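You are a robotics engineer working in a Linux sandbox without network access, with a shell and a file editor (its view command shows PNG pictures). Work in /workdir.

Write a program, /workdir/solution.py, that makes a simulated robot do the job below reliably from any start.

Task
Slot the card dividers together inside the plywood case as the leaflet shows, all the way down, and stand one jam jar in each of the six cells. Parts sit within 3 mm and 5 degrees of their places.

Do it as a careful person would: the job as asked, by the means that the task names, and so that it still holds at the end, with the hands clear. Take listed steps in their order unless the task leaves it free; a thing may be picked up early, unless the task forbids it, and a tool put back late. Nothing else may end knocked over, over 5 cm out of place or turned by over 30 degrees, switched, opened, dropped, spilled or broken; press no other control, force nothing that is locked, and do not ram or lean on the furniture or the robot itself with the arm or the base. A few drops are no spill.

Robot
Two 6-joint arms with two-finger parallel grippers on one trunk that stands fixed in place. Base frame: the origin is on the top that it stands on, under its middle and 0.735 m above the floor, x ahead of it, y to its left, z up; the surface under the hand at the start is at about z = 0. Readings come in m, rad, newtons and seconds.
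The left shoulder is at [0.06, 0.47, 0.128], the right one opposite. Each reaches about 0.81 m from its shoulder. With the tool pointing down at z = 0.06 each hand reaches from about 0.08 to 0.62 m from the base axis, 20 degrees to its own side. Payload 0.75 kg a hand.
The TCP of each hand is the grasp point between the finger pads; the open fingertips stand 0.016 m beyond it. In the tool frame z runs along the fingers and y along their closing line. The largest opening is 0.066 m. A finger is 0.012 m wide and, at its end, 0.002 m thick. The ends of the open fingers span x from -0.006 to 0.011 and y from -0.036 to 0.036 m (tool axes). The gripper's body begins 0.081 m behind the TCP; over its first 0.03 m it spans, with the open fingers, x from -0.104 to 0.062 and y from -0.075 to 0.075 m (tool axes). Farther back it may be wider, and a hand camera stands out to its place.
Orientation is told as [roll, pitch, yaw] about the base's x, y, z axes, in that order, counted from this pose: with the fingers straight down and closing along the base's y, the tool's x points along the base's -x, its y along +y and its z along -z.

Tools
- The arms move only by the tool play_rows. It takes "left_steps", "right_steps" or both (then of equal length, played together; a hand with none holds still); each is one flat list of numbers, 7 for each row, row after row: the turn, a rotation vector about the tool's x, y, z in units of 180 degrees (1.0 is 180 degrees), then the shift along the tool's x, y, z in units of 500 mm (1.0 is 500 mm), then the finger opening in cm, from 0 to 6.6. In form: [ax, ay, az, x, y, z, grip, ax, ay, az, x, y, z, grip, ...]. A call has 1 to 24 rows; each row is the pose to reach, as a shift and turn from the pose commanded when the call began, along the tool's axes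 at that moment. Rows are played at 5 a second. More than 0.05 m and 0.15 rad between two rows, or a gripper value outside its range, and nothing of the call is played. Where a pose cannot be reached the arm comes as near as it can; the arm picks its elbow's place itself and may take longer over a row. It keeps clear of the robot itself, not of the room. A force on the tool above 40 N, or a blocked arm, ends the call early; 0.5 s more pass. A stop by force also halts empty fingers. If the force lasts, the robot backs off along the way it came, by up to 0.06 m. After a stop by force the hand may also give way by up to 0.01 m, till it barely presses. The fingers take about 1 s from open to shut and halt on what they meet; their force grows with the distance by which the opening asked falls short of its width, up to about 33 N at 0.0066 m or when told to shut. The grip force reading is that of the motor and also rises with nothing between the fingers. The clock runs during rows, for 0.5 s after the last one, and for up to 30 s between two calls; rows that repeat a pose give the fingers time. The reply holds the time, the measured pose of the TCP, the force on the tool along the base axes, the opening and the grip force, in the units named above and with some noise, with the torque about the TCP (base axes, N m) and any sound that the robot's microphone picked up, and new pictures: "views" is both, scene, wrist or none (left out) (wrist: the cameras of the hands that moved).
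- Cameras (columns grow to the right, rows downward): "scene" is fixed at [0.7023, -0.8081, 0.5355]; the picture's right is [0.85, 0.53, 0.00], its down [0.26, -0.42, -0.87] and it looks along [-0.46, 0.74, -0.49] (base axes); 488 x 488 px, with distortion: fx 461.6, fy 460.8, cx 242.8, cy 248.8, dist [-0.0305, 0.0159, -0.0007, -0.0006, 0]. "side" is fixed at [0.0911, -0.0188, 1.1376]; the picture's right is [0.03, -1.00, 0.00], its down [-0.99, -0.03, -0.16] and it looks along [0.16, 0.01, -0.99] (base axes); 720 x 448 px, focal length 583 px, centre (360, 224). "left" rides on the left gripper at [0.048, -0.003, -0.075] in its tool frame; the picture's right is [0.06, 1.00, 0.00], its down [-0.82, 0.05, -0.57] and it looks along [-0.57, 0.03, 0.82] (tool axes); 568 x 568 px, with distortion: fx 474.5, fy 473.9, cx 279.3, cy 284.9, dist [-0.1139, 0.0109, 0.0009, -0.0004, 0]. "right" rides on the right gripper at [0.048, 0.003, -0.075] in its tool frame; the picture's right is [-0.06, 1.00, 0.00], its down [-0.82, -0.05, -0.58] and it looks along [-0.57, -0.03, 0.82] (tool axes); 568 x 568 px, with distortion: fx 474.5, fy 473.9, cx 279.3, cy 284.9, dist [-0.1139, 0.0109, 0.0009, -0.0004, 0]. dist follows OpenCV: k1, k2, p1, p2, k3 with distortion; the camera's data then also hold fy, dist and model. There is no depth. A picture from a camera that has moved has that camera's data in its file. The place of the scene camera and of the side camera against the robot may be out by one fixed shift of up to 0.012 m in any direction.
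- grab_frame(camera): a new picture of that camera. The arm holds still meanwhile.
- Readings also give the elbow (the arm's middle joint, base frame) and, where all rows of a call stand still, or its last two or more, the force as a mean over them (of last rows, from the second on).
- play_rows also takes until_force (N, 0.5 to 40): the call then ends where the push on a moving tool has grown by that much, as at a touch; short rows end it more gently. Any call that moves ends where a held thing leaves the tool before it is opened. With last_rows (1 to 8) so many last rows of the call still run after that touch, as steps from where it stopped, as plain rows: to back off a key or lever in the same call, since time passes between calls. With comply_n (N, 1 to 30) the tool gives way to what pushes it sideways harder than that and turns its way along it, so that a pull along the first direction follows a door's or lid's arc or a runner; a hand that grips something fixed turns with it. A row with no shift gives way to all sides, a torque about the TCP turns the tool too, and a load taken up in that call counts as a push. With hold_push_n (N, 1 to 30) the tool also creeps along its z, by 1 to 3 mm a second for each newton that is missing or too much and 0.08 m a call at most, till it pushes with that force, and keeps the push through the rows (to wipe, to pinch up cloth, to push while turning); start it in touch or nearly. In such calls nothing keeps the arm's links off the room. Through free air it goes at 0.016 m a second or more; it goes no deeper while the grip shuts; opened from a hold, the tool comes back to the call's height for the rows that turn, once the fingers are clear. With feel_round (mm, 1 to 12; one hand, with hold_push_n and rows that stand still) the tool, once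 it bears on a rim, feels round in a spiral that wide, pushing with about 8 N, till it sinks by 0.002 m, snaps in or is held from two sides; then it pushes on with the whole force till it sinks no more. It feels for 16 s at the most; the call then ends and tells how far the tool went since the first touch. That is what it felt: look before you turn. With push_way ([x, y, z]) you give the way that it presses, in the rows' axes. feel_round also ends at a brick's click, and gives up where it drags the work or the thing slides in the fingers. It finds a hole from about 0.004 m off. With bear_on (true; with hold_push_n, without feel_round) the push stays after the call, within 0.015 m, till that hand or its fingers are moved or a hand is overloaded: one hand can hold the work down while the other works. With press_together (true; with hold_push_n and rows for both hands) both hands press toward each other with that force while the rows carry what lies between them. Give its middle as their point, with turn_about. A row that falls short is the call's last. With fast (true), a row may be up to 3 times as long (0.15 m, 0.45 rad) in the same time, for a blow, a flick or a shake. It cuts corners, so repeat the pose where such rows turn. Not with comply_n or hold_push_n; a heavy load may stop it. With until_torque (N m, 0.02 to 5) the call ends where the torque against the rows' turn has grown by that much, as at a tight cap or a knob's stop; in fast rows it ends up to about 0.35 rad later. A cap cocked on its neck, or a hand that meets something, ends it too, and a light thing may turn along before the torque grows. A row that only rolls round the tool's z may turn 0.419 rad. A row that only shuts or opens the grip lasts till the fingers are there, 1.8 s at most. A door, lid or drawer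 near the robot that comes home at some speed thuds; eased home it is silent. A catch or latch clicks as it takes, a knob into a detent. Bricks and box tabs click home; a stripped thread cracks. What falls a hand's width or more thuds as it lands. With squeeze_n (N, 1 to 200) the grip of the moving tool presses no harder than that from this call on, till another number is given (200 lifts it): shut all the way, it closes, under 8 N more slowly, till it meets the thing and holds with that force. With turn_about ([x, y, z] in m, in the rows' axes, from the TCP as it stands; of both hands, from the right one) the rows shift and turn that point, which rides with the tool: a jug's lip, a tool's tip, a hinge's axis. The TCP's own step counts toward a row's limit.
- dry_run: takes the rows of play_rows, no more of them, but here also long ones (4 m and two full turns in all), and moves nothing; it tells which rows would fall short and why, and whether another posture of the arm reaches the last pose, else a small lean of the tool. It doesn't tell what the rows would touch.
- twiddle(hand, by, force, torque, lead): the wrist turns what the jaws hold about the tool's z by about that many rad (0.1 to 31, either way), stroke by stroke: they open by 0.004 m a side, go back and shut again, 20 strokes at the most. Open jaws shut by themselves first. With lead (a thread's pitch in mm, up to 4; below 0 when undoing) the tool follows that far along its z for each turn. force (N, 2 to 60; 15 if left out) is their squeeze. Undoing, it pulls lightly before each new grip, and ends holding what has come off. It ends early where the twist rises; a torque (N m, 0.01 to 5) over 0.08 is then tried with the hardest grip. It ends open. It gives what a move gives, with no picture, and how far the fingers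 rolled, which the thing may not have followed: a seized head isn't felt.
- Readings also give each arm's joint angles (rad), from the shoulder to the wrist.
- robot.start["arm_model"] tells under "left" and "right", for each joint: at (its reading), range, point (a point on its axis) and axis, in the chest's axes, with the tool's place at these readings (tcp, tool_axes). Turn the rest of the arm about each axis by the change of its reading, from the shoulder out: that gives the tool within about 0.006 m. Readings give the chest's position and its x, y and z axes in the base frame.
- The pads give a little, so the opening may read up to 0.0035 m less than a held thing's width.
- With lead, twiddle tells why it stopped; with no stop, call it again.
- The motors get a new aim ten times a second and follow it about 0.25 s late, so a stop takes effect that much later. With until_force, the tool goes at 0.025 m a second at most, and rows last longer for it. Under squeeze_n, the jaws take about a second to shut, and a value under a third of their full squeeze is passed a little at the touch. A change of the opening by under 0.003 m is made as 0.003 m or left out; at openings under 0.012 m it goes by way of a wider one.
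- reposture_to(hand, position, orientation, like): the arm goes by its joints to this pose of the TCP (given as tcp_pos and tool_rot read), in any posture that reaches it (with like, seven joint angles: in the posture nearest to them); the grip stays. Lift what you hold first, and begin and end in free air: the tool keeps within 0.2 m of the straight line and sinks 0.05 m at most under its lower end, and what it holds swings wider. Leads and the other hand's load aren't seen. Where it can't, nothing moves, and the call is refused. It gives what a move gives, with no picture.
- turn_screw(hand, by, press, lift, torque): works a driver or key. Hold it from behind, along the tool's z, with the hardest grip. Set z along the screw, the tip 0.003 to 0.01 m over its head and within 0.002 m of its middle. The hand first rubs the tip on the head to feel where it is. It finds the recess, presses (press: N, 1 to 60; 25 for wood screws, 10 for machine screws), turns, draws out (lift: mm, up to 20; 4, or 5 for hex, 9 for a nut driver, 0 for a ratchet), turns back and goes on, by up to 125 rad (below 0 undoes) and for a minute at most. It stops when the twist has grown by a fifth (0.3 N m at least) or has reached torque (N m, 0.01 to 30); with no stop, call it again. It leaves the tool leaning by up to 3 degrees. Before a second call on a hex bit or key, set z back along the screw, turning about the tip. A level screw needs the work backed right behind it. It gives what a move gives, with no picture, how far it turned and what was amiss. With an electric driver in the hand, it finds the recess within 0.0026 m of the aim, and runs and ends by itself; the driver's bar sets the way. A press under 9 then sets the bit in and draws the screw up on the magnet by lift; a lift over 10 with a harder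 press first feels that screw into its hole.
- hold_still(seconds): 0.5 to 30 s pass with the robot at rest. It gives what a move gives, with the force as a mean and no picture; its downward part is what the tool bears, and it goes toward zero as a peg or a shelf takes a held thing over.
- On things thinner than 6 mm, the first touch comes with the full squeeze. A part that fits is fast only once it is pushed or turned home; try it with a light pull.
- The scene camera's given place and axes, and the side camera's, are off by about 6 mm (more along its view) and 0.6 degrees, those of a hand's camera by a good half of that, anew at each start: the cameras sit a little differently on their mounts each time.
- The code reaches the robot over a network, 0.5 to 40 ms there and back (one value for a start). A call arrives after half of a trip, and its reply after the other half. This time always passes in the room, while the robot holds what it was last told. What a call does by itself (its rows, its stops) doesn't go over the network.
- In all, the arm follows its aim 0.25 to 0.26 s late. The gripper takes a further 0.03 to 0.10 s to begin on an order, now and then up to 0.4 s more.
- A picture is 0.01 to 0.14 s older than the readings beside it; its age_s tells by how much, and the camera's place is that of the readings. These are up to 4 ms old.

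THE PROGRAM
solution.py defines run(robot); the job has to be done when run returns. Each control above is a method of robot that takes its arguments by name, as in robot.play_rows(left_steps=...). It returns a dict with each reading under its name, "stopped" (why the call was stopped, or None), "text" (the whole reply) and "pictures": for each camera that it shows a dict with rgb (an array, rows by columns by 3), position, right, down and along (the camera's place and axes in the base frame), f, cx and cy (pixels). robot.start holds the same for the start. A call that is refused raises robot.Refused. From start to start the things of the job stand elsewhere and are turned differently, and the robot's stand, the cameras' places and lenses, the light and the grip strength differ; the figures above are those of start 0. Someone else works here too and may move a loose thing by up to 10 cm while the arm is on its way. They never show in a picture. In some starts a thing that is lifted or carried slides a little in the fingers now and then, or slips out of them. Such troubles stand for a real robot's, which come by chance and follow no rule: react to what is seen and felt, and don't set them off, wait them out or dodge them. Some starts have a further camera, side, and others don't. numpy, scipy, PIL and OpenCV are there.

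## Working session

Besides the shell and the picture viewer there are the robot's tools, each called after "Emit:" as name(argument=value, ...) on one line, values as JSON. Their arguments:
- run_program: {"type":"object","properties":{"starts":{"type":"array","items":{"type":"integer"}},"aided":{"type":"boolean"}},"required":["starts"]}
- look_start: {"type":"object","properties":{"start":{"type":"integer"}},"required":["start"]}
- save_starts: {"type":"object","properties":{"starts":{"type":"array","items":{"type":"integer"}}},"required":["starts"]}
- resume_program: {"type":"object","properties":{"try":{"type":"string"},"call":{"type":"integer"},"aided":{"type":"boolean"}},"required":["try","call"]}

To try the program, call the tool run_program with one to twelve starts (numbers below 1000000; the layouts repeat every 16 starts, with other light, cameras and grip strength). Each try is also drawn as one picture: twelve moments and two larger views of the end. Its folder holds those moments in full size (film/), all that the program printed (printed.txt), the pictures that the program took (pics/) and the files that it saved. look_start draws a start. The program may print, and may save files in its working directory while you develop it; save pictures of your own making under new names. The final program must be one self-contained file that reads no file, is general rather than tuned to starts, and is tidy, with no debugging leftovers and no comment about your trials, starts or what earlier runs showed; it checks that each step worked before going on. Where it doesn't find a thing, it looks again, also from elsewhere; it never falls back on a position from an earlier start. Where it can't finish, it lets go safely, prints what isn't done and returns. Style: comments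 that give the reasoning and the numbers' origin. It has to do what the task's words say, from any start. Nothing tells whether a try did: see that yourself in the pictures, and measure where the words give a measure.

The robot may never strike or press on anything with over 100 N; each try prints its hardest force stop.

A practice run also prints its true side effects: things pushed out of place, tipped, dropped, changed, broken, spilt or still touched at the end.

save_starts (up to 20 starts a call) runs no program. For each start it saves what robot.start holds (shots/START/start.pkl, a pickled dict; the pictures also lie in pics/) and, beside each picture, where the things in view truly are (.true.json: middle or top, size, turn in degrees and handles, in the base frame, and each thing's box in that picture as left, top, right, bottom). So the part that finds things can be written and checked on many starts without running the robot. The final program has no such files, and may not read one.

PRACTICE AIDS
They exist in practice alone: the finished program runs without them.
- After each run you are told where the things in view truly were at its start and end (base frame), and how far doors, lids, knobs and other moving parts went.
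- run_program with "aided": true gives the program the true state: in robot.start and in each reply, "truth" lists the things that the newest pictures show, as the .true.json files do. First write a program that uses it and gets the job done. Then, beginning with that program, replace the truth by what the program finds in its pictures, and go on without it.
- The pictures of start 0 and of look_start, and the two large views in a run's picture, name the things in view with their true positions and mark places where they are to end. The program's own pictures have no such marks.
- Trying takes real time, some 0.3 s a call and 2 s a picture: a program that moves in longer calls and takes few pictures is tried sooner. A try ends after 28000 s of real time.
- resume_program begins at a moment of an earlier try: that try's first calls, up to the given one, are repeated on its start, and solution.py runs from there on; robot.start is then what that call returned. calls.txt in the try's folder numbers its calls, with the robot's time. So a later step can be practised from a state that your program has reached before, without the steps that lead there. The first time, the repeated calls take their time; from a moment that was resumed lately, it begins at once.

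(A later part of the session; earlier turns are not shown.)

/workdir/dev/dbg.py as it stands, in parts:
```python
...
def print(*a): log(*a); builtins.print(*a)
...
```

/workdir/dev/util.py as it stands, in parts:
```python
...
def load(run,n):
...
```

Emit:
run_program(starts=[37,42,44,38,49,50,51,52], aided=true)

```text
start 37: the program ran to its end; ended at 1618 s after 1042 calls; force stops 0; side effects: none; picture: runs/010_start37/film.png
truly, at the start (base frame, m): plywood jar case middle [0.385, -0.016, 0.05], turned 176.0 degrees; long divider middle [0.424, 0.235, 0.041], turned -3.0 degrees; long divider middle [0.422, 0.2, 0.041], turned -3.0 degrees; long divider middle [0.42, 0.164, 0.041], turned -3.0 degrees; cross divider middle [0.46, 0.414, 0.041], turned 1.0 degrees; cross divider middle [0.461, 0.378, 0.041], turned 1.0 degrees; cross divider middle [0.462, 0.342, 0.041], turned 1.0 degrees; cross divider middle [0.462, 0.306, 0.041], turned 1.0 degrees; plum jam jar middle [0.2, -0.078, 0.044], turned -13.0 degrees; plum jam jar middle [0.353, -0.355, 0.044], turned -12.0 degrees; plum jam jar middle [0.086, -0.16, 0.044], turned 156.0 degrees; plum jam jar middle [0.476, -0.187, 0.044], turned -52.0 degrees; plum jam jar middle [0.523, -0.291, 0.044], turned -170.0 degrees; plum jam jar middle [0.406, -0.448, 0.044], turned -106.0 degrees; narrow divider stand middle [0.422, 0.2, 0.012], turned -93.0 degrees; wide divider stand middle [0.461, 0.36, 0.012], turned -89.0 degrees
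truly, at the end (base frame, m): plywood jar case middle [0.385, -0.016, 0.05], turned 176.0 degrees; long divider middle [0.385, -0.016, 0.042], turned -4.0 degrees; long divider middle [0.389, 0.046, 0.042], turned -4.0 degrees; long divider middle [0.38, -0.078, 0.042], turned 176.0 degrees; cross divider middle [0.416, -0.018, 0.042], turned -94.0 degrees; cross divider middle [0.354, -0.013, 0.042], turned -94.0 degrees; cross divider middle [0.292, -0.01, 0.042], turned -94.0 degrees; cross divider middle [0.477, -0.022, 0.042], turned 86.0 degrees; plum jam jar middle [0.448, 0.012, 0.053], turned 23.0 degrees; plum jam jar middle [0.444, -0.051, 0.053], turned 13.0 degrees; plum jam jar middle [0.321, -0.044, 0.053], turned 102.0 degrees; plum jam jar middle [0.382, -0.046, 0.053], turned -37.0 degrees; plum jam jar middle [0.389, 0.016, 0.053], turned -145.0 degrees; plum jam jar middle [0.326, 0.021, 0.053], turned -57.0 degrees; wide divider stand middle [0.461, 0.36, 0.012], turned -89.0 degrees; narrow divider stand middle [0.422, 0.201, 0.012], turned -93.0 degrees
Trying again: the right arm stopped: stopped in row 9 (right hand): the held thing left the tool; the commanded pose is now the measured one.
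SEEN jar#12 [62.0 -31.0] w0 views 2 0.99 [-0.8 -2.0] @1032 t1594 r1611
END @1042 t1618 r1631 pictures 217 cpu 124

start 42: the program ran to its end; ended at 1692 s after 1081 calls; force stops 0; side effects: none; picture: runs/010_start42/film.png
truly, at the start (base frame, m): plywood jar case middle [0.291, -0.092, 0.05], turned -88.0 degrees; long divider middle [0.282, 0.175, 0.041], turned 26.0 degrees; long divider middle [0.298, 0.143, 0.041], turned 26.0 degrees; long divider middle [0.314, 0.11, 0.041], turned 26.0 degrees; cross divider middle [0.313, 0.39, 0.041], turned -9.0 degrees; cross divider middle [0.307, 0.355, 0.041], turned -9.0 degrees; cross divider middle [0.301, 0.319, 0.041], turned -9.0 degrees; cross divider middle [0.296, 0.284, 0.041], turned -9.0 degrees; plum jam jar middle [0.079, -0.25, 0.044], turned 80.0 degrees; plum jam jar middle [0.147, 0.013, 0.044], turned -92.0 degrees; plum jam jar middle [0.35, -0.452, 0.044], turned 36.0 degrees; plum jam jar middle [0.362, -0.295, 0.044], turned -96.0 degrees; plum jam jar middle [0.447, -0.196, 0.044], turned -176.0 degrees; plum jam jar middle [0.179, -0.318, 0.044], turned 148.0 degrees; narrow divider stand middle [0.298, 0.143, 0.012], turned -64.0 degrees; wide divider stand middle [0.304, 0.337, 0.012], turned -99.0 degrees
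truly, at the end (base frame, m): plywood jar case middle [0.291, -0.091, 0.05], turned -88.0 degrees; long divider middle [0.229, -0.094, 0.042], turned -88.0 degrees; long divider middle [0.353, -0.089, 0.042], turned -88.0 degrees; long divider middle [0.291, -0.092, 0.042], turned -88.0 degrees; cross divider middle [0.29, -0.061, 0.042], turned 2.0 degrees; cross divider middle [0.288, 0.002, 0.042], turned 2.0 degrees; cross divider middle [0.294, -0.185, 0.042], turned -178.0 degrees; cross divider middle [0.293, -0.123, 0.042], turned -178.0 degrees; plum jam jar middle [0.26, -0.092, 0.053], turned 52.0 degrees; plum jam jar middle [0.262, -0.154, 0.053], turned -80.0 degrees; plum jam jar middle [0.321, -0.091, 0.053], turned 88.0 degrees; plum jam jar middle [0.321, -0.028, 0.053], turned -74.0 degrees; plum jam jar middle [0.324, -0.152, 0.053], turned -145.0 degrees; plum jam jar middle [0.257, -0.03, 0.053], turned 150.0 degrees; wide divider stand middle [0.304, 0.337, 0.012], turned -99.0 degrees; narrow divider stand middle [0.297, 0.145, 0.012], turned -65.0 degrees
SEEN jar#15 [62.0 31.0] w0 views 3 1.54 [1.3 -3.1] @736 t1188 r1220
END @1081 t1692 r1743 pictures 232 cpu 176

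start 44: the program ran to its end; ended at 1517 s after 996 calls; force stops 0; side effects: none; picture: runs/010_start44/film.png
truly, at the start (base frame, m): plywood jar case middle [0.366, 0.074, 0.05], turned -85.0 degrees; long divider middle [0.311, 0.353, 0.041], turned -2.0 degrees; long divider middle [0.31, 0.317, 0.041], turned -2.0 degrees; long divider middle [0.309, 0.281, 0.041], turned -2.0 degrees; cross divider middle [0.302, 0.546, 0.041], turned 17.0 degrees; cross divider middle [0.313, 0.511, 0.041], turned 17.0 degrees; cross divider middle [0.323, 0.477, 0.041], turned 17.0 degrees; cross divider middle [0.334, 0.442, 0.041], turned 17.0 degrees; plum jam jar middle [0.197, 0.042, 0.044], turned -43.0 degrees; plum jam jar middle [0.402, -0.307, 0.044], turned 18.0 degrees; plum jam jar middle [0.291, -0.252, 0.044], turned -22.0 degrees; plum jam jar middle [0.45, -0.109, 0.044], turned 18.0 degrees; plum jam jar middle [0.251, -0.139, 0.044], turned -15.0 degrees; plum jam jar middle [0.55, -0.244, 0.044], turned -159.0 degrees; narrow divider stand middle [0.31, 0.317, 0.012], turned -92.0 degrees; leaflet middle [0.618, 0.149, 0.133], turned -89.0 degrees
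truly, at the end (base frame, m): plywood jar case middle [0.366, 0.074, 0.05], turned -85.0 degrees; long divider middle [0.366, 0.075, 0.042], turned -85.0 degrees; long divider middle [0.428, 0.08, 0.042], turned -85.0 degrees; long divider middle [0.304, 0.07, 0.042], turned -85.0 degrees; cross divider middle [0.369, 0.044, 0.042], turned 5.0 degrees; cross divider middle [0.364, 0.105, 0.042], turned 5.0 degrees; cross divider middle [0.374, -0.018, 0.042], turned 5.0 degrees; cross divider middle [0.358, 0.167, 0.042], turned 5.0 degrees; plum jam jar middle [0.391, 0.137, 0.053], turned -19.0 degrees; plum jam jar middle [0.342, 0.012, 0.053], turned 47.0 degrees; plum jam jar middle [0.403, 0.016, 0.053], turned -3.0 degrees; plum jam jar middle [0.396, 0.076, 0.053], turned 32.0 degrees; plum jam jar middle [0.33, 0.133, 0.053], turned 19.0 degrees; plum jam jar middle [0.334, 0.073, 0.053], turned -125.0 degrees; wide divider stand middle [0.318, 0.494, 0.012], turned -73.0 degrees; narrow divider stand middle [0.31, 0.318, 0.012], turned -91.0 degrees
SEEN jar#11 [0.0 -31.0] w0 views 3 0.98 [-1.1 1.8] @768 t1169 r1161
SEEN jar#13 [-62.0 31.0] w0 views 2 0.94 [1.8 -1.0] @967 t1456 r1460
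SEEN jar#13 [-62.0 31.0] w0 views 3 0.98 [2.0 -0.8] @991 t1500 r1506
END @996 t1517 r1517 pictures 216 cpu 131

start 38: the program ran to its end; ended at 1737 s after 1125 calls; force stops 0; side effects: none; picture: runs/010_start38/film.png
truly, at the start (base frame, m): plywood jar case middle [0.308, 0.028, 0.05], turned -85.0 degrees; long divider middle [0.312, 0.274, 0.041], turned -2.0 degrees; long divider middle [0.311, 0.238, 0.041], turned -2.0 degrees; long divider middle [0.31, 0.202, 0.041], turned -2.0 degrees; cross divider middle [0.315, 0.466, 0.041], turned 30.0 degrees; cross divider middle [0.332, 0.435, 0.041], turned 30.0 degrees; cross divider middle [0.35, 0.404, 0.041], turned 30.0 degrees; cross divider middle [0.368, 0.373, 0.041], turned 30.0 degrees; plum jam jar middle [0.15, -0.173, 0.044], turned 138.0 degrees; plum jam jar middle [0.491, -0.375, 0.044], turned -73.0 degrees; plum jam jar middle [0.146, -0.075, 0.044], turned -98.0 degrees; plum jam jar middle [0.25, -0.204, 0.044], turned 122.0 degrees; plum jam jar middle [0.545, -0.201, 0.044], turned 35.0 degrees; plum jam jar middle [0.379, -0.162, 0.044], turned -93.0 degrees; narrow divider stand middle [0.311, 0.238, 0.012], turned -92.0 degrees; leaflet middle [0.608, 0.098, 0.133], turned -78.0 degrees
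truly, at the end (base frame, m): plywood jar case middle [0.307, 0.028, 0.05], turned -85.0 degrees; long divider middle [0.307, 0.029, 0.042], turned -85.0 degrees; long divider middle [0.369, 0.034, 0.042], turned -85.0 degrees; long divider middle [0.246, 0.024, 0.042], turned -85.0 degrees; cross divider middle [0.31, -0.002, 0.042], turned 5.0 degrees; cross divider middle [0.305, 0.06, 0.042], turned 5.0 degrees; cross divider middle [0.3, 0.121, 0.042], turned 5.0 degrees; cross divider middle [0.315, -0.064, 0.042], turned 5.0 degrees; plum jam jar middle [0.283, -0.037, 0.053], turned 122.0 degrees; plum jam jar middle [0.338, 0.031, 0.053], turned -18.0 degrees; plum jam jar middle [0.334, 0.094, 0.053], turned -135.0 degrees; plum jam jar middle [0.345, -0.031, 0.053], turned 114.0 degrees; plum jam jar middle [0.271, 0.087, 0.053], turned 69.0 degrees; plum jam jar middle [0.277, 0.025, 0.053], turned -78.0 degrees; wide divider stand middle [0.341, 0.42, 0.012], turned -60.0 degrees; narrow divider stand middle [0.31, 0.239, 0.012], turned -92.0 degrees
Trying again: the jar wasn't seen where it had been.
Trying again: the right arm finds no clear way.
Trying again: the right arm finds no clear way.
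Trying again: the right arm finds no clear way.
Trying again: the right arm finds no clear way.
Trying again: the right arm finds no clear way.
Trying again: the right arm stopped: stopped in row 6 (right hand): the held thing left the tool; the commanded pose is now the measured one.
SEEN jar#12 [0.0 -31.0] w0 views 3 1.21 [2.2 -1.5] @1050 t1626 r1665
END @1125 t1737 r1784 pictures 239 cpu 152

start 49: the program ran to its end; ended at 1819 s after 1162 calls; force stops 0; side effects: none; picture: runs/010_start49/film.png
truly, at the start (base frame, m): plywood jar case middle [0.383, -0.005, 0.05], turned -4.0 degrees; long divider middle [0.391, 0.212, 0.041], turned -3.0 degrees; long divider middle [0.389, 0.176, 0.041], turned -3.0 degrees; long divider middle [0.387, 0.14, 0.041], turned -3.0 degrees; cross divider middle [0.38, 0.405, 0.041], turned 2.0 degrees; cross divider middle [0.382, 0.369, 0.041], turned 2.0 degrees; cross divider middle [0.383, 0.333, 0.041], turned 2.0 degrees; cross divider middle [0.384, 0.297, 0.041], turned 2.0 degrees; plum jam jar middle [0.191, 0.009, 0.044], turned 128.0 degrees; plum jam jar middle [0.262, -0.266, 0.044], turned 32.0 degrees; plum jam jar middle [0.322, -0.463, 0.044], turned -147.0 degrees; plum jam jar middle [0.224, -0.406, 0.044], turned 86.0 degrees; plum jam jar middle [0.263, -0.161, 0.044], turned 32.0 degrees; plum jam jar middle [0.41, -0.225, 0.044], turned -159.0 degrees; narrow divider stand middle [0.389, 0.176, 0.012], turned -93.0 degrees; wide divider stand middle [0.382, 0.351, 0.012], turned -88.0 degrees
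truly, at the end (base frame, m): plywood jar case middle [0.383, -0.005, 0.05], turned -4.0 degrees; long divider middle [0.382, -0.005, 0.042], turned -4.0 degrees; long divider middle [0.387, 0.057, 0.042], turned -4.0 degrees; long divider middle [0.378, -0.066, 0.042], turned 176.0 degrees; cross divider middle [0.414, -0.007, 0.042], turned -94.0 degrees; cross divider middle [0.352, -0.002, 0.042], turned -94.0 degrees; cross divider middle [0.29, 0.002, 0.042], turned -94.0 degrees; cross divider middle [0.475, -0.012, 0.042], turned 86.0 degrees; plum jam jar middle [0.448, 0.021, 0.053], turned 160.0 degrees; plum jam jar middle [0.319, -0.031, 0.053], turned 27.0 degrees; plum jam jar middle [0.385, 0.025, 0.053], turned -102.0 degrees; plum jam jar middle [0.38, -0.037, 0.053], turned 111.0 degrees; plum jam jar middle [0.442, -0.038, 0.053], turned 12.0 degrees; plum jam jar middle [0.322, 0.03, 0.053], turned -143.0 degrees; narrow divider stand middle [0.389, 0.178, 0.012], turned -93.0 degrees; wide divider stand middle [0.382, 0.353, 0.012], turned -88.0 degrees
SEEN jar#11 [62.0 -31.0] w0 views 3 1.15 [-0.7 -2.4] @925 t1462 r1464
SEEN jar#12 [-62.0 31.0] w0 views 3 1.12 [-2.1 -1.3] @1142 t1787 r1809
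Trying again: the right arm stopped: stopped in row 11 (right hand): the held thing left the tool; the commanded pose is now the measured one.
Trying again: no hand can bring a jar to its place.
Trying again: no hand can bring a jar to its place.
Trying again: no hand can bring a jar to its place.
Trying again: no hand can bring a jar to its place.
Trying again: no hand can bring a jar to its place.
Trying again: no hand can bring a jar to its place.
Trying again: no hand can bring a jar to its place.
Trying again: no hand can bring a jar to its place.
Trying again: no hand can bring a jar to its place.
Trying again: no hand can bring a jar to its place.
Trying again: no hand can bring a jar to its place.
Trying again: no hand can bring a jar to its place.
Trying again: no hand can bring a jar to its place.
Trying again: no hand can bring a jar to its place.
Trying again: no hand can bring a jar to its place.
Trying again: no hand can bring a jar to its place.
Trying again: no hand can bring a jar to its place.
Trying again: no hand can bring a jar to its place.
Trying again: no hand can bring a jar to its place.
n work
    self.fill(seat, parts)
    ~~~~~~~~~^^^^^^^^^^^^^
  File "solution.py", line 1678, in fill
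    raise Trouble(f"a {parts[0].name} would not go in")
<run_path>.Trouble: a jar would not go in

END @1162 t1819 r1863 pictures 246 cpu 176

start 50: the program ran to its end; ended at 1623 s after 1009 calls; force stops 0; side effects: none; picture: runs/010_start50/film.png
truly, at the start (base frame, m): plywood jar case middle [0.372, -0.056, 0.05], turned -169.0 degrees; long divider middle [0.273, 0.199, 0.041], turned -1.0 degrees; long divider middle [0.273, 0.163, 0.041], turned -1.0 degrees; long divider middle [0.272, 0.127, 0.041], turned -1.0 degrees; cross divider middle [0.385, 0.432, 0.041], turned -38.0 degrees; cross divider middle [0.363, 0.403, 0.041], turned -38.0 degrees; cross divider middle [0.341, 0.375, 0.041], turned -38.0 degrees; cross divider middle [0.319, 0.347, 0.041], turned -38.0 degrees; plum jam jar middle [0.251, -0.406, 0.044], turned 80.0 degrees; plum jam jar middle [0.171, -0.05, 0.044], turned 152.0 degrees; plum jam jar middle [0.288, -0.281, 0.044], turned 38.0 degrees; plum jam jar middle [0.437, -0.245, 0.044], turned -4.0 degrees; plum jam jar middle [0.057, -0.115, 0.044], turned -103.0 degrees; plum jam jar middle [0.394, -0.388, 0.044], turned -30.0 degrees; narrow divider stand middle [0.273, 0.163, 0.012], turned -91.0 degrees; wide divider stand middle [0.352, 0.389, 0.012], turned -128.0 degrees
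truly, at the end (base frame, m): plywood jar case middle [0.372, -0.056, 0.05], turned -169.0 degrees; long divider middle [0.361, 0.005, 0.042], turned 11.0 degrees; long divider middle [0.385, -0.117, 0.042], turned 11.0 degrees; long divider middle [0.373, -0.056, 0.042], turned 11.0 degrees; cross divider middle [0.464, -0.038, 0.042], turned -79.0 degrees; cross divider middle [0.281, -0.074, 0.042], turned -79.0 degrees; cross divider middle [0.404, -0.05, 0.042], turned -79.0 degrees; cross divider middle [0.342, -0.062, 0.042], turned -79.0 degrees; plum jam jar middle [0.44, -0.075, 0.053], turned 110.0 degrees; plum jam jar middle [0.306, -0.036, 0.053], turned 133.0 degrees; plum jam jar middle [0.429, -0.014, 0.053], turned 39.0 degrees; plum jam jar middle [0.368, -0.024, 0.053], turned 28.0 degrees; plum jam jar middle [0.318, -0.097, 0.053], turned -131.0 degrees; plum jam jar middle [0.378, -0.087, 0.053], turned 11.0 degrees; wide divider stand middle [0.352, 0.389, 0.012], turned -128.0 degrees; narrow divider stand middle [0.273, 0.163, 0.012], turned -91.0 degrees
END @1009 t1623 r1631 pictures 217 cpu 142

start 51: the program ran to its end; ended at 1723 s after 1120 calls; force stops 0; side effects: none; picture: runs/010_start51/film.png
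truly, at the start (base frame, m): plywood jar case middle [0.232, 0.098, 0.05], turned 12.0 degrees; long divider middle [0.299, 0.347, 0.041], turned -27.0 degrees; long divider middle [0.283, 0.315, 0.041], turned -27.0 degrees; long divider middle [0.267, 0.283, 0.041], turned -27.0 degrees; cross divider middle [0.306, 0.586, 0.041], turned 5.0 degrees; cross divider middle [0.309, 0.551, 0.041], turned 5.0 degrees; cross divider middle [0.312, 0.515, 0.041], turned 5.0 degrees; cross divider middle [0.315, 0.479, 0.041], turned 5.0 degrees; plum jam jar middle [0.167, -0.09, 0.044], turned -28.0 degrees; plum jam jar middle [0.105, -0.234, 0.044], turned -156.0 degrees; plum jam jar middle [0.37, -0.329, 0.044], turned 176.0 degrees; plum jam jar middle [0.284, -0.193, 0.044], turned 158.0 degrees; plum jam jar middle [0.429, 0.142, 0.044], turned -103.0 degrees; plum jam jar middle [0.356, -0.086, 0.044], turned -129.0 degrees; narrow divider stand middle [0.283, 0.315, 0.012], turned -117.0 degrees; wide divider stand middle [0.311, 0.533, 0.012], turned -85.0 degrees
truly, at the end (base frame, m): plywood jar case middle [0.232, 0.098, 0.05], turned 12.0 degrees; long divider middle [0.232, 0.098, 0.042], turned 12.0 degrees; long divider middle [0.245, 0.037, 0.042], turned 12.0 degrees; long divider middle [0.219, 0.158, 0.042], turned 12.0 degrees; cross divider middle [0.323, 0.117, 0.042], turned -78.0 degrees; cross divider middle [0.141, 0.078, 0.042], turned -78.0 degrees; cross divider middle [0.263, 0.104, 0.042], turned -78.0 degrees; cross divider middle [0.201, 0.091, 0.042], turned -78.0 degrees; plum jam jar middle [0.225, 0.127, 0.053], turned -5.0 degrees; plum jam jar middle [0.165, 0.116, 0.053], turned -162.0 degrees; plum jam jar middle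 [0.177, 0.054, 0.053], turned -142.0 degrees; plum jam jar middle [0.299, 0.081, 0.053], turned 170.0 degrees; plum jam jar middle [0.286, 0.14, 0.053], turned -131.0 degrees; plum jam jar middle [0.238, 0.068, 0.053], turned -116.0 degrees; wide divider stand middle [0.311, 0.532, 0.012], turned -85.0 degrees; narrow divider stand middle [0.283, 0.315, 0.012], turned -117.0 degrees
Trying again: the jar wasn't seen where it had been.
SEEN jar#11 [0.0 -31.0] w0 views 3 1.04 [-1.9 -1.3] @973 t1496 r1506
END @1120 t1723 r1747 pictures 245 cpu 142

start 52: the program ran to its end; ended at 1794 s after 1159 calls; force stops 0; side effects: none; picture: runs/010_start52/film.png
truly, at the start (base frame, m): plywood jar case middle [0.312, -0.07, 0.05], turned -94.0 degrees; long divider middle [0.297, 0.177, 0.041], turned -7.0 degrees; long divider middle [0.292, 0.141, 0.041], turned -7.0 degrees; long divider middle [0.287, 0.105, 0.041], turned -7.0 degrees; cross divider middle [0.171, 0.361, 0.041], turned 20.0 degrees; cross divider middle [0.183, 0.327, 0.041], turned 20.0 degrees; cross divider middle [0.195, 0.293, 0.041], turned 20.0 degrees; cross divider middle [0.207, 0.259, 0.041], turned 20.0 degrees; plum jam jar middle [0.097, -0.204, 0.044], turned 67.0 degrees; plum jam jar middle [0.353, -0.46, 0.044], turned -129.0 degrees; plum jam jar middle [0.389, -0.26, 0.044], turned -178.0 degrees; plum jam jar middle [0.438, -0.346, 0.044], turned 43.0 degrees; plum jam jar middle [0.227, -0.364, 0.044], turned -47.0 degrees; plum jam jar middle [0.003, -0.177, 0.044], turned 39.0 degrees; narrow divider stand middle [0.292, 0.141, 0.012], turned -97.0 degrees; leaflet middle [0.618, -0.13, 0.133], turned -89.0 degrees
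truly, at the end (base frame, m): plywood jar case middle [0.249, -0.058, 0.05], turned -94.0 degrees; long divider middle [0.249, -0.057, 0.042], turned -94.0 degrees; long divider middle [0.311, -0.062, 0.042], turned -94.0 degrees; long divider middle [0.187, -0.053, 0.042], turned -94.0 degrees; cross divider middle [0.247, -0.089, 0.042], turned 175.0 degrees; cross divider middle [0.251, -0.027, 0.042], turned -4.0 degrees; cross divider middle [0.256, 0.036, 0.042], turned -4.0 degrees; cross divider middle [0.242, -0.151, 0.042], turned 175.0 degrees; plum jam jar middle [0.277, -0.121, 0.053], turned 52.0 degrees; plum jam jar middle [0.28, -0.061, 0.053], turned -63.0 degrees; plum jam jar middle [0.213, -0.117, 0.053], turned -161.0 degrees; plum jam jar middle [0.223, 0.006, 0.053], turned 39.0 degrees; plum jam jar middle [0.218, -0.055, 0.053], turned -31.0 degrees; plum jam jar middle [0.285, 0.001, 0.053], turned 5.0 degrees; wide divider stand middle [0.189, 0.31, 0.012], turned -70.0 degrees; narrow divider stand middle [0.292, 0.141, 0.012], turned -98.0 degrees
SEEN jar#14 [-62.0 -31.0] w0 views 3 1.12 [1.4 -2.0] @936 t1468 r1540
SEEN jar#14 [-62.0 -31.0] w0 views 2 0.96 [1.5 -2.0] @999 t1557 r1638
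SEEN jar#12 [62.0 31.0] w0 views 3 1.18 [2.0 -1.6] @1078 t1668 r1762
END @1159 t1794 r1889 pictures 246 cpu 177
```

```bash
cd /workdir; ls runs/010_start49 | grep -v '^v[0-9]' ; ls runs/010_start49/film; ls runs/010_start49/pics | tail -5; cat dev/t24.py | head -40; grep -n "jar#12\|Trying\|!\[" runs/010_start49/log.txt | tail -50
```

```text
calls.pkl
calls.txt
end.pkl
film
film.png
log.txt
pics
printed.txt
solution.py
start.pkl
00_0s.png
01_56s.png
02_107s.png
03_180s.png
04_277s.png
05_429s.png
06_661s.png
07_819s.png
08_1014s.png
09_1248s.png
10_1545s.png
11_1819s.png
987_right.png
994_left.json
994_left.png
997_left.json
997_left.png
# per jar: belief offset at release, inspect result
import sys,re,glob
for d in sorted(glob.glob('/workdir/runs/%s*'%sys.argv[1])):
    print(d[-7:]); L=open(d+'/log.txt').read().split('\n')
    for i,l in enumerate(L):
        if re.match(r'jar#\d+ \[',l):
            j=max(k for k in range(i) if L[k].startswith('INSERT')); c=[x for x in L[j:i] if x.startswith('    c')]
            g=[x for x in L[:j] if x.startswith('CLOSE')][-1].split()
            f=lambda x: ' '.join(re.findall(r'\[.*?\]',x)[:2])+' b'+x.split('behind')[1].split()[0]
            print('  ',g[1][0],g[3],'n%d'%len(c),f(c[-2]),c[-2].split(',')[-1],'|',f(c[-1]),'->',' '.join(l.split()[4:6]), [x for x in L[j:i] if 'hunt' in x][-1].split('q ')[1][:4], l.split()[-3])
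28:  v23 r hunt jar#12: True n 40 q 0.81  (8) [262.7 -161.0 -0.0]
687:  v172 r track jar#12: True n 76 q 0.94 s 0 [0.4 -1.3 -0.4 -0.3 0.0 -0.0]
688:  v173 r track jar#12: True n 82 q 0.92 s 1 [0.6 -0.0 -0.1 -0.2 0.3 -0.0]
689:CLOSE right jar#12 +1/+0.28/73 @808 t1295 r1284
691:INSERT right jar#12 [-62.0 31.0] rise [0.0] @815 t1309 r1295
696:  v174 l track jar#12: True n 17 q 0.85 s 0 [0.2 0.4 0.6 4.8 -2.2 0.1]
697:  v175 r track jar#12: True n 76 q 0.92 s 0 [-0.3 -0.6 -0.1 -8.6 5.1 -0.1]
702:  v176 l track jar#12: True n 19 q 0.86 s 0 [0.0 0.0 0.0 0.7 0.5 0.1]
703:  v177 r track jar#12: True n 78 q 0.90 s 0 [0.0 -0.1 -0.0 -1.7 0.2 -0.2]
708:  v178 l track jar#12: None -
709:  v179 r track jar#12: True n 78 q 0.91 s 0 [0.0 -0.1 -0.0 -0.8 -0.1 -0.1]
720:  v180 l track jar#12: None -
722:  v181 r track jar#12: True n 79 q 0.90 s 0 [0.1 0.1 -0.1 0.1 -1.1 -0.1]
737:  v182 l track jar#12: None -
739:  v183 r track jar#12: True n 79 q 0.84 s 0 [0.1 0.3 0.3 4.1 -1.9 0.2]
747:  v184 r hunt jar#12: True n 64 q 0.96 s 0 [-0.5 -1.0 0.2 0.1 0.1 0.0] (3) [445.5 -43.2 10.0]
748:SEEN jar#12 [-62.0 31.0] w0 views 1 0.52 [-0.5 -1.0] @860 t1364 r1363
1021:  v241 r hunt jar#12: True n 73 q 0.92 s 2 [-2.2 -1.5 0.1 -0.1 0.4 0.2] (3) [445.0 -42.2 9.6]
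1023:  v242 r track jar#12: True n 37 q 0.85 s 0 [-0.0 0.1 0.0 0.0 0.0 -0.1]
1025:  v243 r track jar#12: True n 72 q 0.87 s 0 [0.1 0.0 -0.0 0.0 0.1 -0.0]
1026:SEEN jar#12 [-62.0 31.0] w0 views 3 1.12 [-2.1 -1.3] @1142 t1787 r1809
1028:  v244 r track jar#12: True n 77 q 0.72 s 0 [-0.2 0.2 -0.2 -0.5 0.4 0.8]
1030:  v245 r track jar#12: True n 83 q 0.77 s 0 [-0.1 0.1 -0.1 -0.2 0.4 0.2]
1031:CLOSE right jar#12 -3/+0.42/74 @1149 t1798 r1817
1033:  ![1157 play_rows] stopped in row 11 (right hand): the held thing left the tool; the commanded pose is now the measured one
1034:Trying again: the right arm stopped: stopped in row 11 (right hand): the held thing left the tool; the commanded pose is now the measured one.
1035:  v246 r hunt jar#12: True n 39 q 0.81  (6) [446.2 -35.4 0.0]
1036:Trying again: no hand can bring a jar to its place.
1037:Trying again: no hand can bring a jar to its place.
1038:Trying again: no hand can bring a jar to its place.
1039:Trying again: no hand can bring a jar to its place.
1040:Trying again: no hand can bring a jar to its place.
1041:Trying again: no hand can bring a jar to its place.
1042:Trying again: no hand can bring a jar to its place.
1043:Trying again: no hand can bring a jar to its place.
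1044:Trying again: no hand can bring a jar to its place.
1045:Trying again: no hand can bring a jar to its place.
1046:Trying again: no hand can bring a jar to its place.
1047:Trying again: no hand can bring a jar to its place.
1048:Trying again: no hand can bring a jar to its place.
1049:Trying again: no hand can bring a jar to its place.
1050:Trying again: no hand can bring a jar to its place.
1051:Trying again: no hand can bring a jar to its place.
1052:Trying again: no hand can bring a jar to its place.
1053:Trying again: no hand can bring a jar to its place.
1054:Trying again: no hand can bring a jar to its place.
```

```bash
cd /workdir; head -c 600 runs/010_start49/printed.txt; echo; grep -l "truly" runs/010_start49/* 2>/dev/null; sed -n 715,750p runs/010_start49/log.txt; sed -n 1019,1036p runs/010_start49/log.txt; python3 - <<'E'
import pickle
v=pickle.load(open('/workdir/runs/010_start49/v243.pkl','rb'))
for t in v['truth']: print(t)
E
```

```text
SEEN jar#11 [62.0 -31.0] w0 views 3 1.15 [-0.7 -2.4] @925 t1462 r1464
SEEN jar#12 [-62.0 31.0] w0 views 3 1.12 [-2.1 -1.3] @1142 t1787 r1809
Trying again: the right arm stopped: stopped in row 11 (right hand): the held thing left the tool; the commanded pose is now the measured one.
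Trying again: no hand can bring a jar to its place.
Trying again: no hand can bring a jar to its place.
Trying again: no hand can bring a jar to its place.
Trying again: no hand can bring a jar to its place.
Trying again: no hand can bring a jar to its place.
Trying again: no hand can bring a jar to its place.
Tryi
runs/010_start49/solution.py
    c833 [1.1 -0.8 70.1] [1.2 -0.7 70.1] behind -4.6 F [9.4, 10.0, 0.2]
    c834 [-0.8 0.1 73.7] [-0.9 0.3 73.7] behind 1.6 F [-1.4, -2.0, -6.1]
  v180 truth-belief in tool [-1.2 3.0 1.4] {'size': [0.054, 0.053, 0.088], 'yaw': 18.0, 'tilt': 1, 'foot_top_z': [0.082, 0.171]}
  v181 truth-belief in tool [-1.2 3.0 1.4] {'size': [0.054, 0.053, 0.088], 'yaw': 18.0, 'tilt': 1, 'foot_top_z': [0.082, 0.171]}
  v180 l track case#0: True n 480 q 0.82 s 0 [0.4 0.1 0.1 0.3 -0.3 0.1]
  v180 l track jar#12: None -
  v181 r track case#0: True n 257 q 0.76 s 1 [-0.8 -0.3 0.0 -0.4 1.3 -0.4]
  v181 r track jar#12: True n 79 q 0.90 s 0 [0.1 0.1 -0.1 0.1 -1.1 -0.1]
  glance [0.1 0.0 -0.1 0.0 0.0 -0.1]
    c838 [1.8 -0.9 68.2] [1.6 -0.7 68.2] behind -1.6 F [8.5, 9.4, 0.1]
    c839 [-0.3 -0.6 66.3] [-0.5 -0.2 66.2] behind 0.4 F [8.4, 9.4, -0.1]
    c840 [1.4 -0.3 61.5] [1.7 -0.5 61.5] behind -0.4 F [6.9, 7.3, 0.1]
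    c841 [-0.9 0.8 57.8] [-1.1 1.0 57.8] behind -0.2 F [8.0, 9.0, 0.0]
    c842 [3.8 -0.8 55.2] [3.7 -1.0 55.2] behind 1.2 F [6.4, 6.3, -0.7]
    c843 [-1.3 0.8 45.0] [-1.3 0.7 45.0] behind -2.4 F [7.8, 8.2, -0.6]
    c844 [-0.0 0.0 42.2] [0.1 -0.1 42.2] behind 2.7 F [7.4, 8.5, -1.3]
    c845 [1.0 0.6 32.7] [0.9 -0.0 32.7] behind 1.0 F [2.7, 3.4, -0.2]
    c846 [-1.5 0.7 26.9] [-1.6 0.3 26.9] behind 3.1 F [0.7, 0.6, 0.4]
    c847 [0.8 -0.4 15.7] [1.2 -0.6 15.7] behind -0.3 F [-1.5, 0.0, 0.2]
  v182 truth-belief in tool [-1.6 3.2 2.0] {'size': [0.054, 0.053, 0.088], 'yaw': 18.0, 'tilt': 0, 'foot_top_z': [0.024, 0.112]}
  v183 truth-belief in tool [-1.6 3.2 2.0] {'size': [0.054, 0.053, 0.088], 'yaw': 18.0, 'tilt': 0, 'foot_top_z': [0.024, 0.112]}
  v182 l track case#0: True n 452 q 0.82 s 1 [-0.5 -0.2 -0.2 -0.0 0.1 0.2]
  v182 l track jar#12: None -
  v183 r track case#0: True n 356 q 0.68 s 1 [-0.2 -0.6 0.3 -0.4 1.2 0.3]
  v183 r track jar#12: True n 79 q 0.84 s 0 [0.1 0.3 0.3 4.1 -1.9 0.2]
  glance [0.1 0.3 0.3 -0.1 -0.1 0.3]
    c851 [-0.3 0.6 11.6] [-0.3 0.7 11.6] behind -0.6 F [-8.2, -8.6, -4.1]
    c852 [-0.7 0.3 10.5] [-0.7 0.5 10.5] behind 1.6 F [2.6, 2.7, 0.4]
    c853 [-0.2 0.7 6.0] [-0.2 0.5 6.0] behind 0.4 F [4.9, 4.2, 0.4]
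    c854 [-0.1 -0.1 0.5] [-0.1 -0.4 0.5] behind -1.8 F [0.9, 0.8, 4.0]
    c855 [0.3 0.9 0.3] [0.2 0.7 0.3] behind 1.3 F [-7.9, -9.5, -1.2]
  v184 r track case#0: True n 472 q 0.77 s 0 [-0.0 0.4 -0.1 -0.9 1.0 1.1]
  v184 r hunt jar#12: True n 64 q 0.96 s 0 [-0.5 -1.0 0.2 0.1 0.1 0.0] (3) [445.5 -43.2 10.0]
SEEN jar#12 [-62.0 31.0] w0 views 1 0.52 [-0.5 -1.0] @860 t1364 r1363
  v185 r track jar#11: True n 76 q 0.94 s 0 [0.8 -0.1 0.6 0.0 -0.3 -0.0]
  v186 r track jar#11: True n 83 q 0.94 s 1 [0.1 -0.1 0.5 -0.1 0.1 0.0]
SEEN jar#14 [0.0 -31.0] w0 views 1 0.27 [-0.4 0.5] @1133 t1772 r1792
  v241 r track case#0: True n 603 q 0.62 s 1 [-0.4 0.2 0.6 -1.7 3.2 2.5]
  v241 r hunt jar#12: True n 73 q 0.92 s 2 [-2.2 -1.5 0.1 -0.1 0.4 0.2] (3) [445.0 -42.2 9.6]
  v242 r track case#0: True n 465 q 0.71 s 1 [-0.9 -0.0 0.5 2.0 1.4 0.4]
  v242 r track jar#12: True n 37 q 0.85 s 0 [-0.0 0.1 0.0 0.0 0.0 -0.1]
  v243 r track case#0: True n 463 q 0.73 s 2 [-0.4 0.1 0.5 -0.0 3.3 2.7]
  v243 r track jar#12: True n 72 q 0.87 s 0 [0.1 0.0 -0.0 0.0 0.1 -0.0]
SEEN jar#12 [-62.0 31.0] w0 views 3 1.12 [-2.1 -1.3] @1142 t1787 r1809
  v244 r track case#0: True n 393 q 0.62 s 4 [0.3 0.1 1.2 2.7 2.9 -5.3]
  v244 r track jar#12: True n 77 q 0.72 s 0 [-0.2 0.2 -0.2 -0.5 0.4 0.8]
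  v245 r track case#0: True n 353 q 0.68 s 0 [-0.1 0.0 -0.1 0.7 0.4 -1.7]
  v245 r track jar#12: True n 83 q 0.77 s 0 [-0.1 0.1 -0.1 -0.2 0.4 0.2]
CLOSE right jar#12 -3/+0.42/74 @1149 t1798 r1817
  took [-1.7 0.0 -2.4 -0.0 -2.5 -0.0] 0.05
  ![1157 play_rows] stopped in row 11 (right hand): the held thing left the tool; the commanded pose is now the measured one
Trying again: the right arm stopped: stopped in row 11 (right hand): the held thing left the tool; the commanded pose is now the measured one.
  v246 r hunt jar#12: True n 39 q 0.81  (6) [446.2 -35.4 0.0]
Trying again: no hand can bring a jar to its place.
{'name': 'plywood jar case', 'centre': [0.383, -0.005, 0.05], 'size': [0.248, 0.186, 0.099], 'yaw': -4.0, 'tilt': 0, 'foot_top_z': [0.0, 0.099]}
{'name': 'long divider', 'centre': [0.383, -0.005, 0.042], 'size': [0.228, 0.003, 0.066], 'yaw': -4.0, 'tilt': 0, 'foot_top_z': [0.009, 0.075]}
{'name': 'long divider', 'centre': [0.387, 0.057, 0.042], 'size': [0.228, 0.003, 0.066], 'yaw': -4.0, 'tilt': 0, 'foot_top_z': [0.009, 0.075]}
{'name': 'long divider', 'centre': [0.378, -0.066, 0.042], 'size': [0.228, 0.003, 0.066], 'yaw': 176.0, 'tilt': 0, 'foot_top_z': [0.009, 0.075]}
{'name': 'cross divider', 'centre': [0.414, -0.007, 0.042], 'size': [0.164, 0.003, 0.066], 'yaw': -94.0, 'tilt': 1, 'foot_top_z': [0.009, 0.075]}
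{'name': 'cross divider', 'centre': [0.352, -0.002, 0.042], 'size': [0.164, 0.003, 0.066], 'yaw': -94.0, 'tilt': 0, 'foot_top_z': [0.009, 0.075]}
{'name': 'cross divider', 'centre': [0.29, 0.002, 0.042], 'size': [0.164, 0.003, 0.066], 'yaw': -94.0, 'tilt': 0, 'foot_top_z': [0.009, 0.075]}
{'name': 'cross divider', 'centre': [0.476, -0.012, 0.042], 'size': [0.164, 0.003, 0.066], 'yaw': 86.0, 'tilt': 1, 'foot_top_z': [0.009, 0.075]}
{'name': 'plum jam jar', 'centre': [0.448, 0.021, 0.053], 'size': [0.054, 0.053, 0.088], 'yaw': 160.0, 'tilt': 0, 'foot_top_z': [0.009, 0.097]}
{'name': 'plum jam jar', 'centre': [0.319, -0.031, 0.053], 'size': [0.054, 0.053, 0.088], 'yaw': 27.0, 'tilt': 0, 'foot_top_z': [0.009, 0.097]}
{'name': 'plum jam jar', 'centre': [0.385, 0.025, 0.053], 'size': [0.054, 0.053, 0.088], 'yaw': -102.0, 'tilt': 0, 'foot_top_z': [0.009, 0.097]}
{'name': 'plum jam jar', 'centre': [0.38, -0.037, 0.053], 'size': [0.054, 0.053, 0.088], 'yaw': 111.0, 'tilt': 0, 'foot_top_z': [0.009, 0.097]}
{'name': 'plum jam jar', 'centre': [0.444, -0.04, 0.053], 'size': [0.054, 0.053, 0.088], 'yaw': 18.0, 'tilt': 0, 'foot_top_z': [0.009, 0.097]}
{'name': 'plum jam jar', 'centre': [0.322, 0.03, 0.053], 'size': [0.054, 0.053, 0.088], 'yaw': -143.0, 'tilt': 0, 'foot_top_z': [0.009, 0.097]}
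{'name': 'narrow divider stand', 'centre': [0.389, 0.178, 0.012], 'size': [0.116, 0.11, 0.024], 'yaw': -93.0, 'tilt': 0, 'foot_top_z': [0.0, 0.024]}
{'name': 'wide divider stand', 'centre': [0.382, 0.353, 0.012], 'size': [0.152, 0.1, 0.024], 'yaw': -88.0, 'tilt': 0, 'foot_top_z': [0.0, 0.024]}
```

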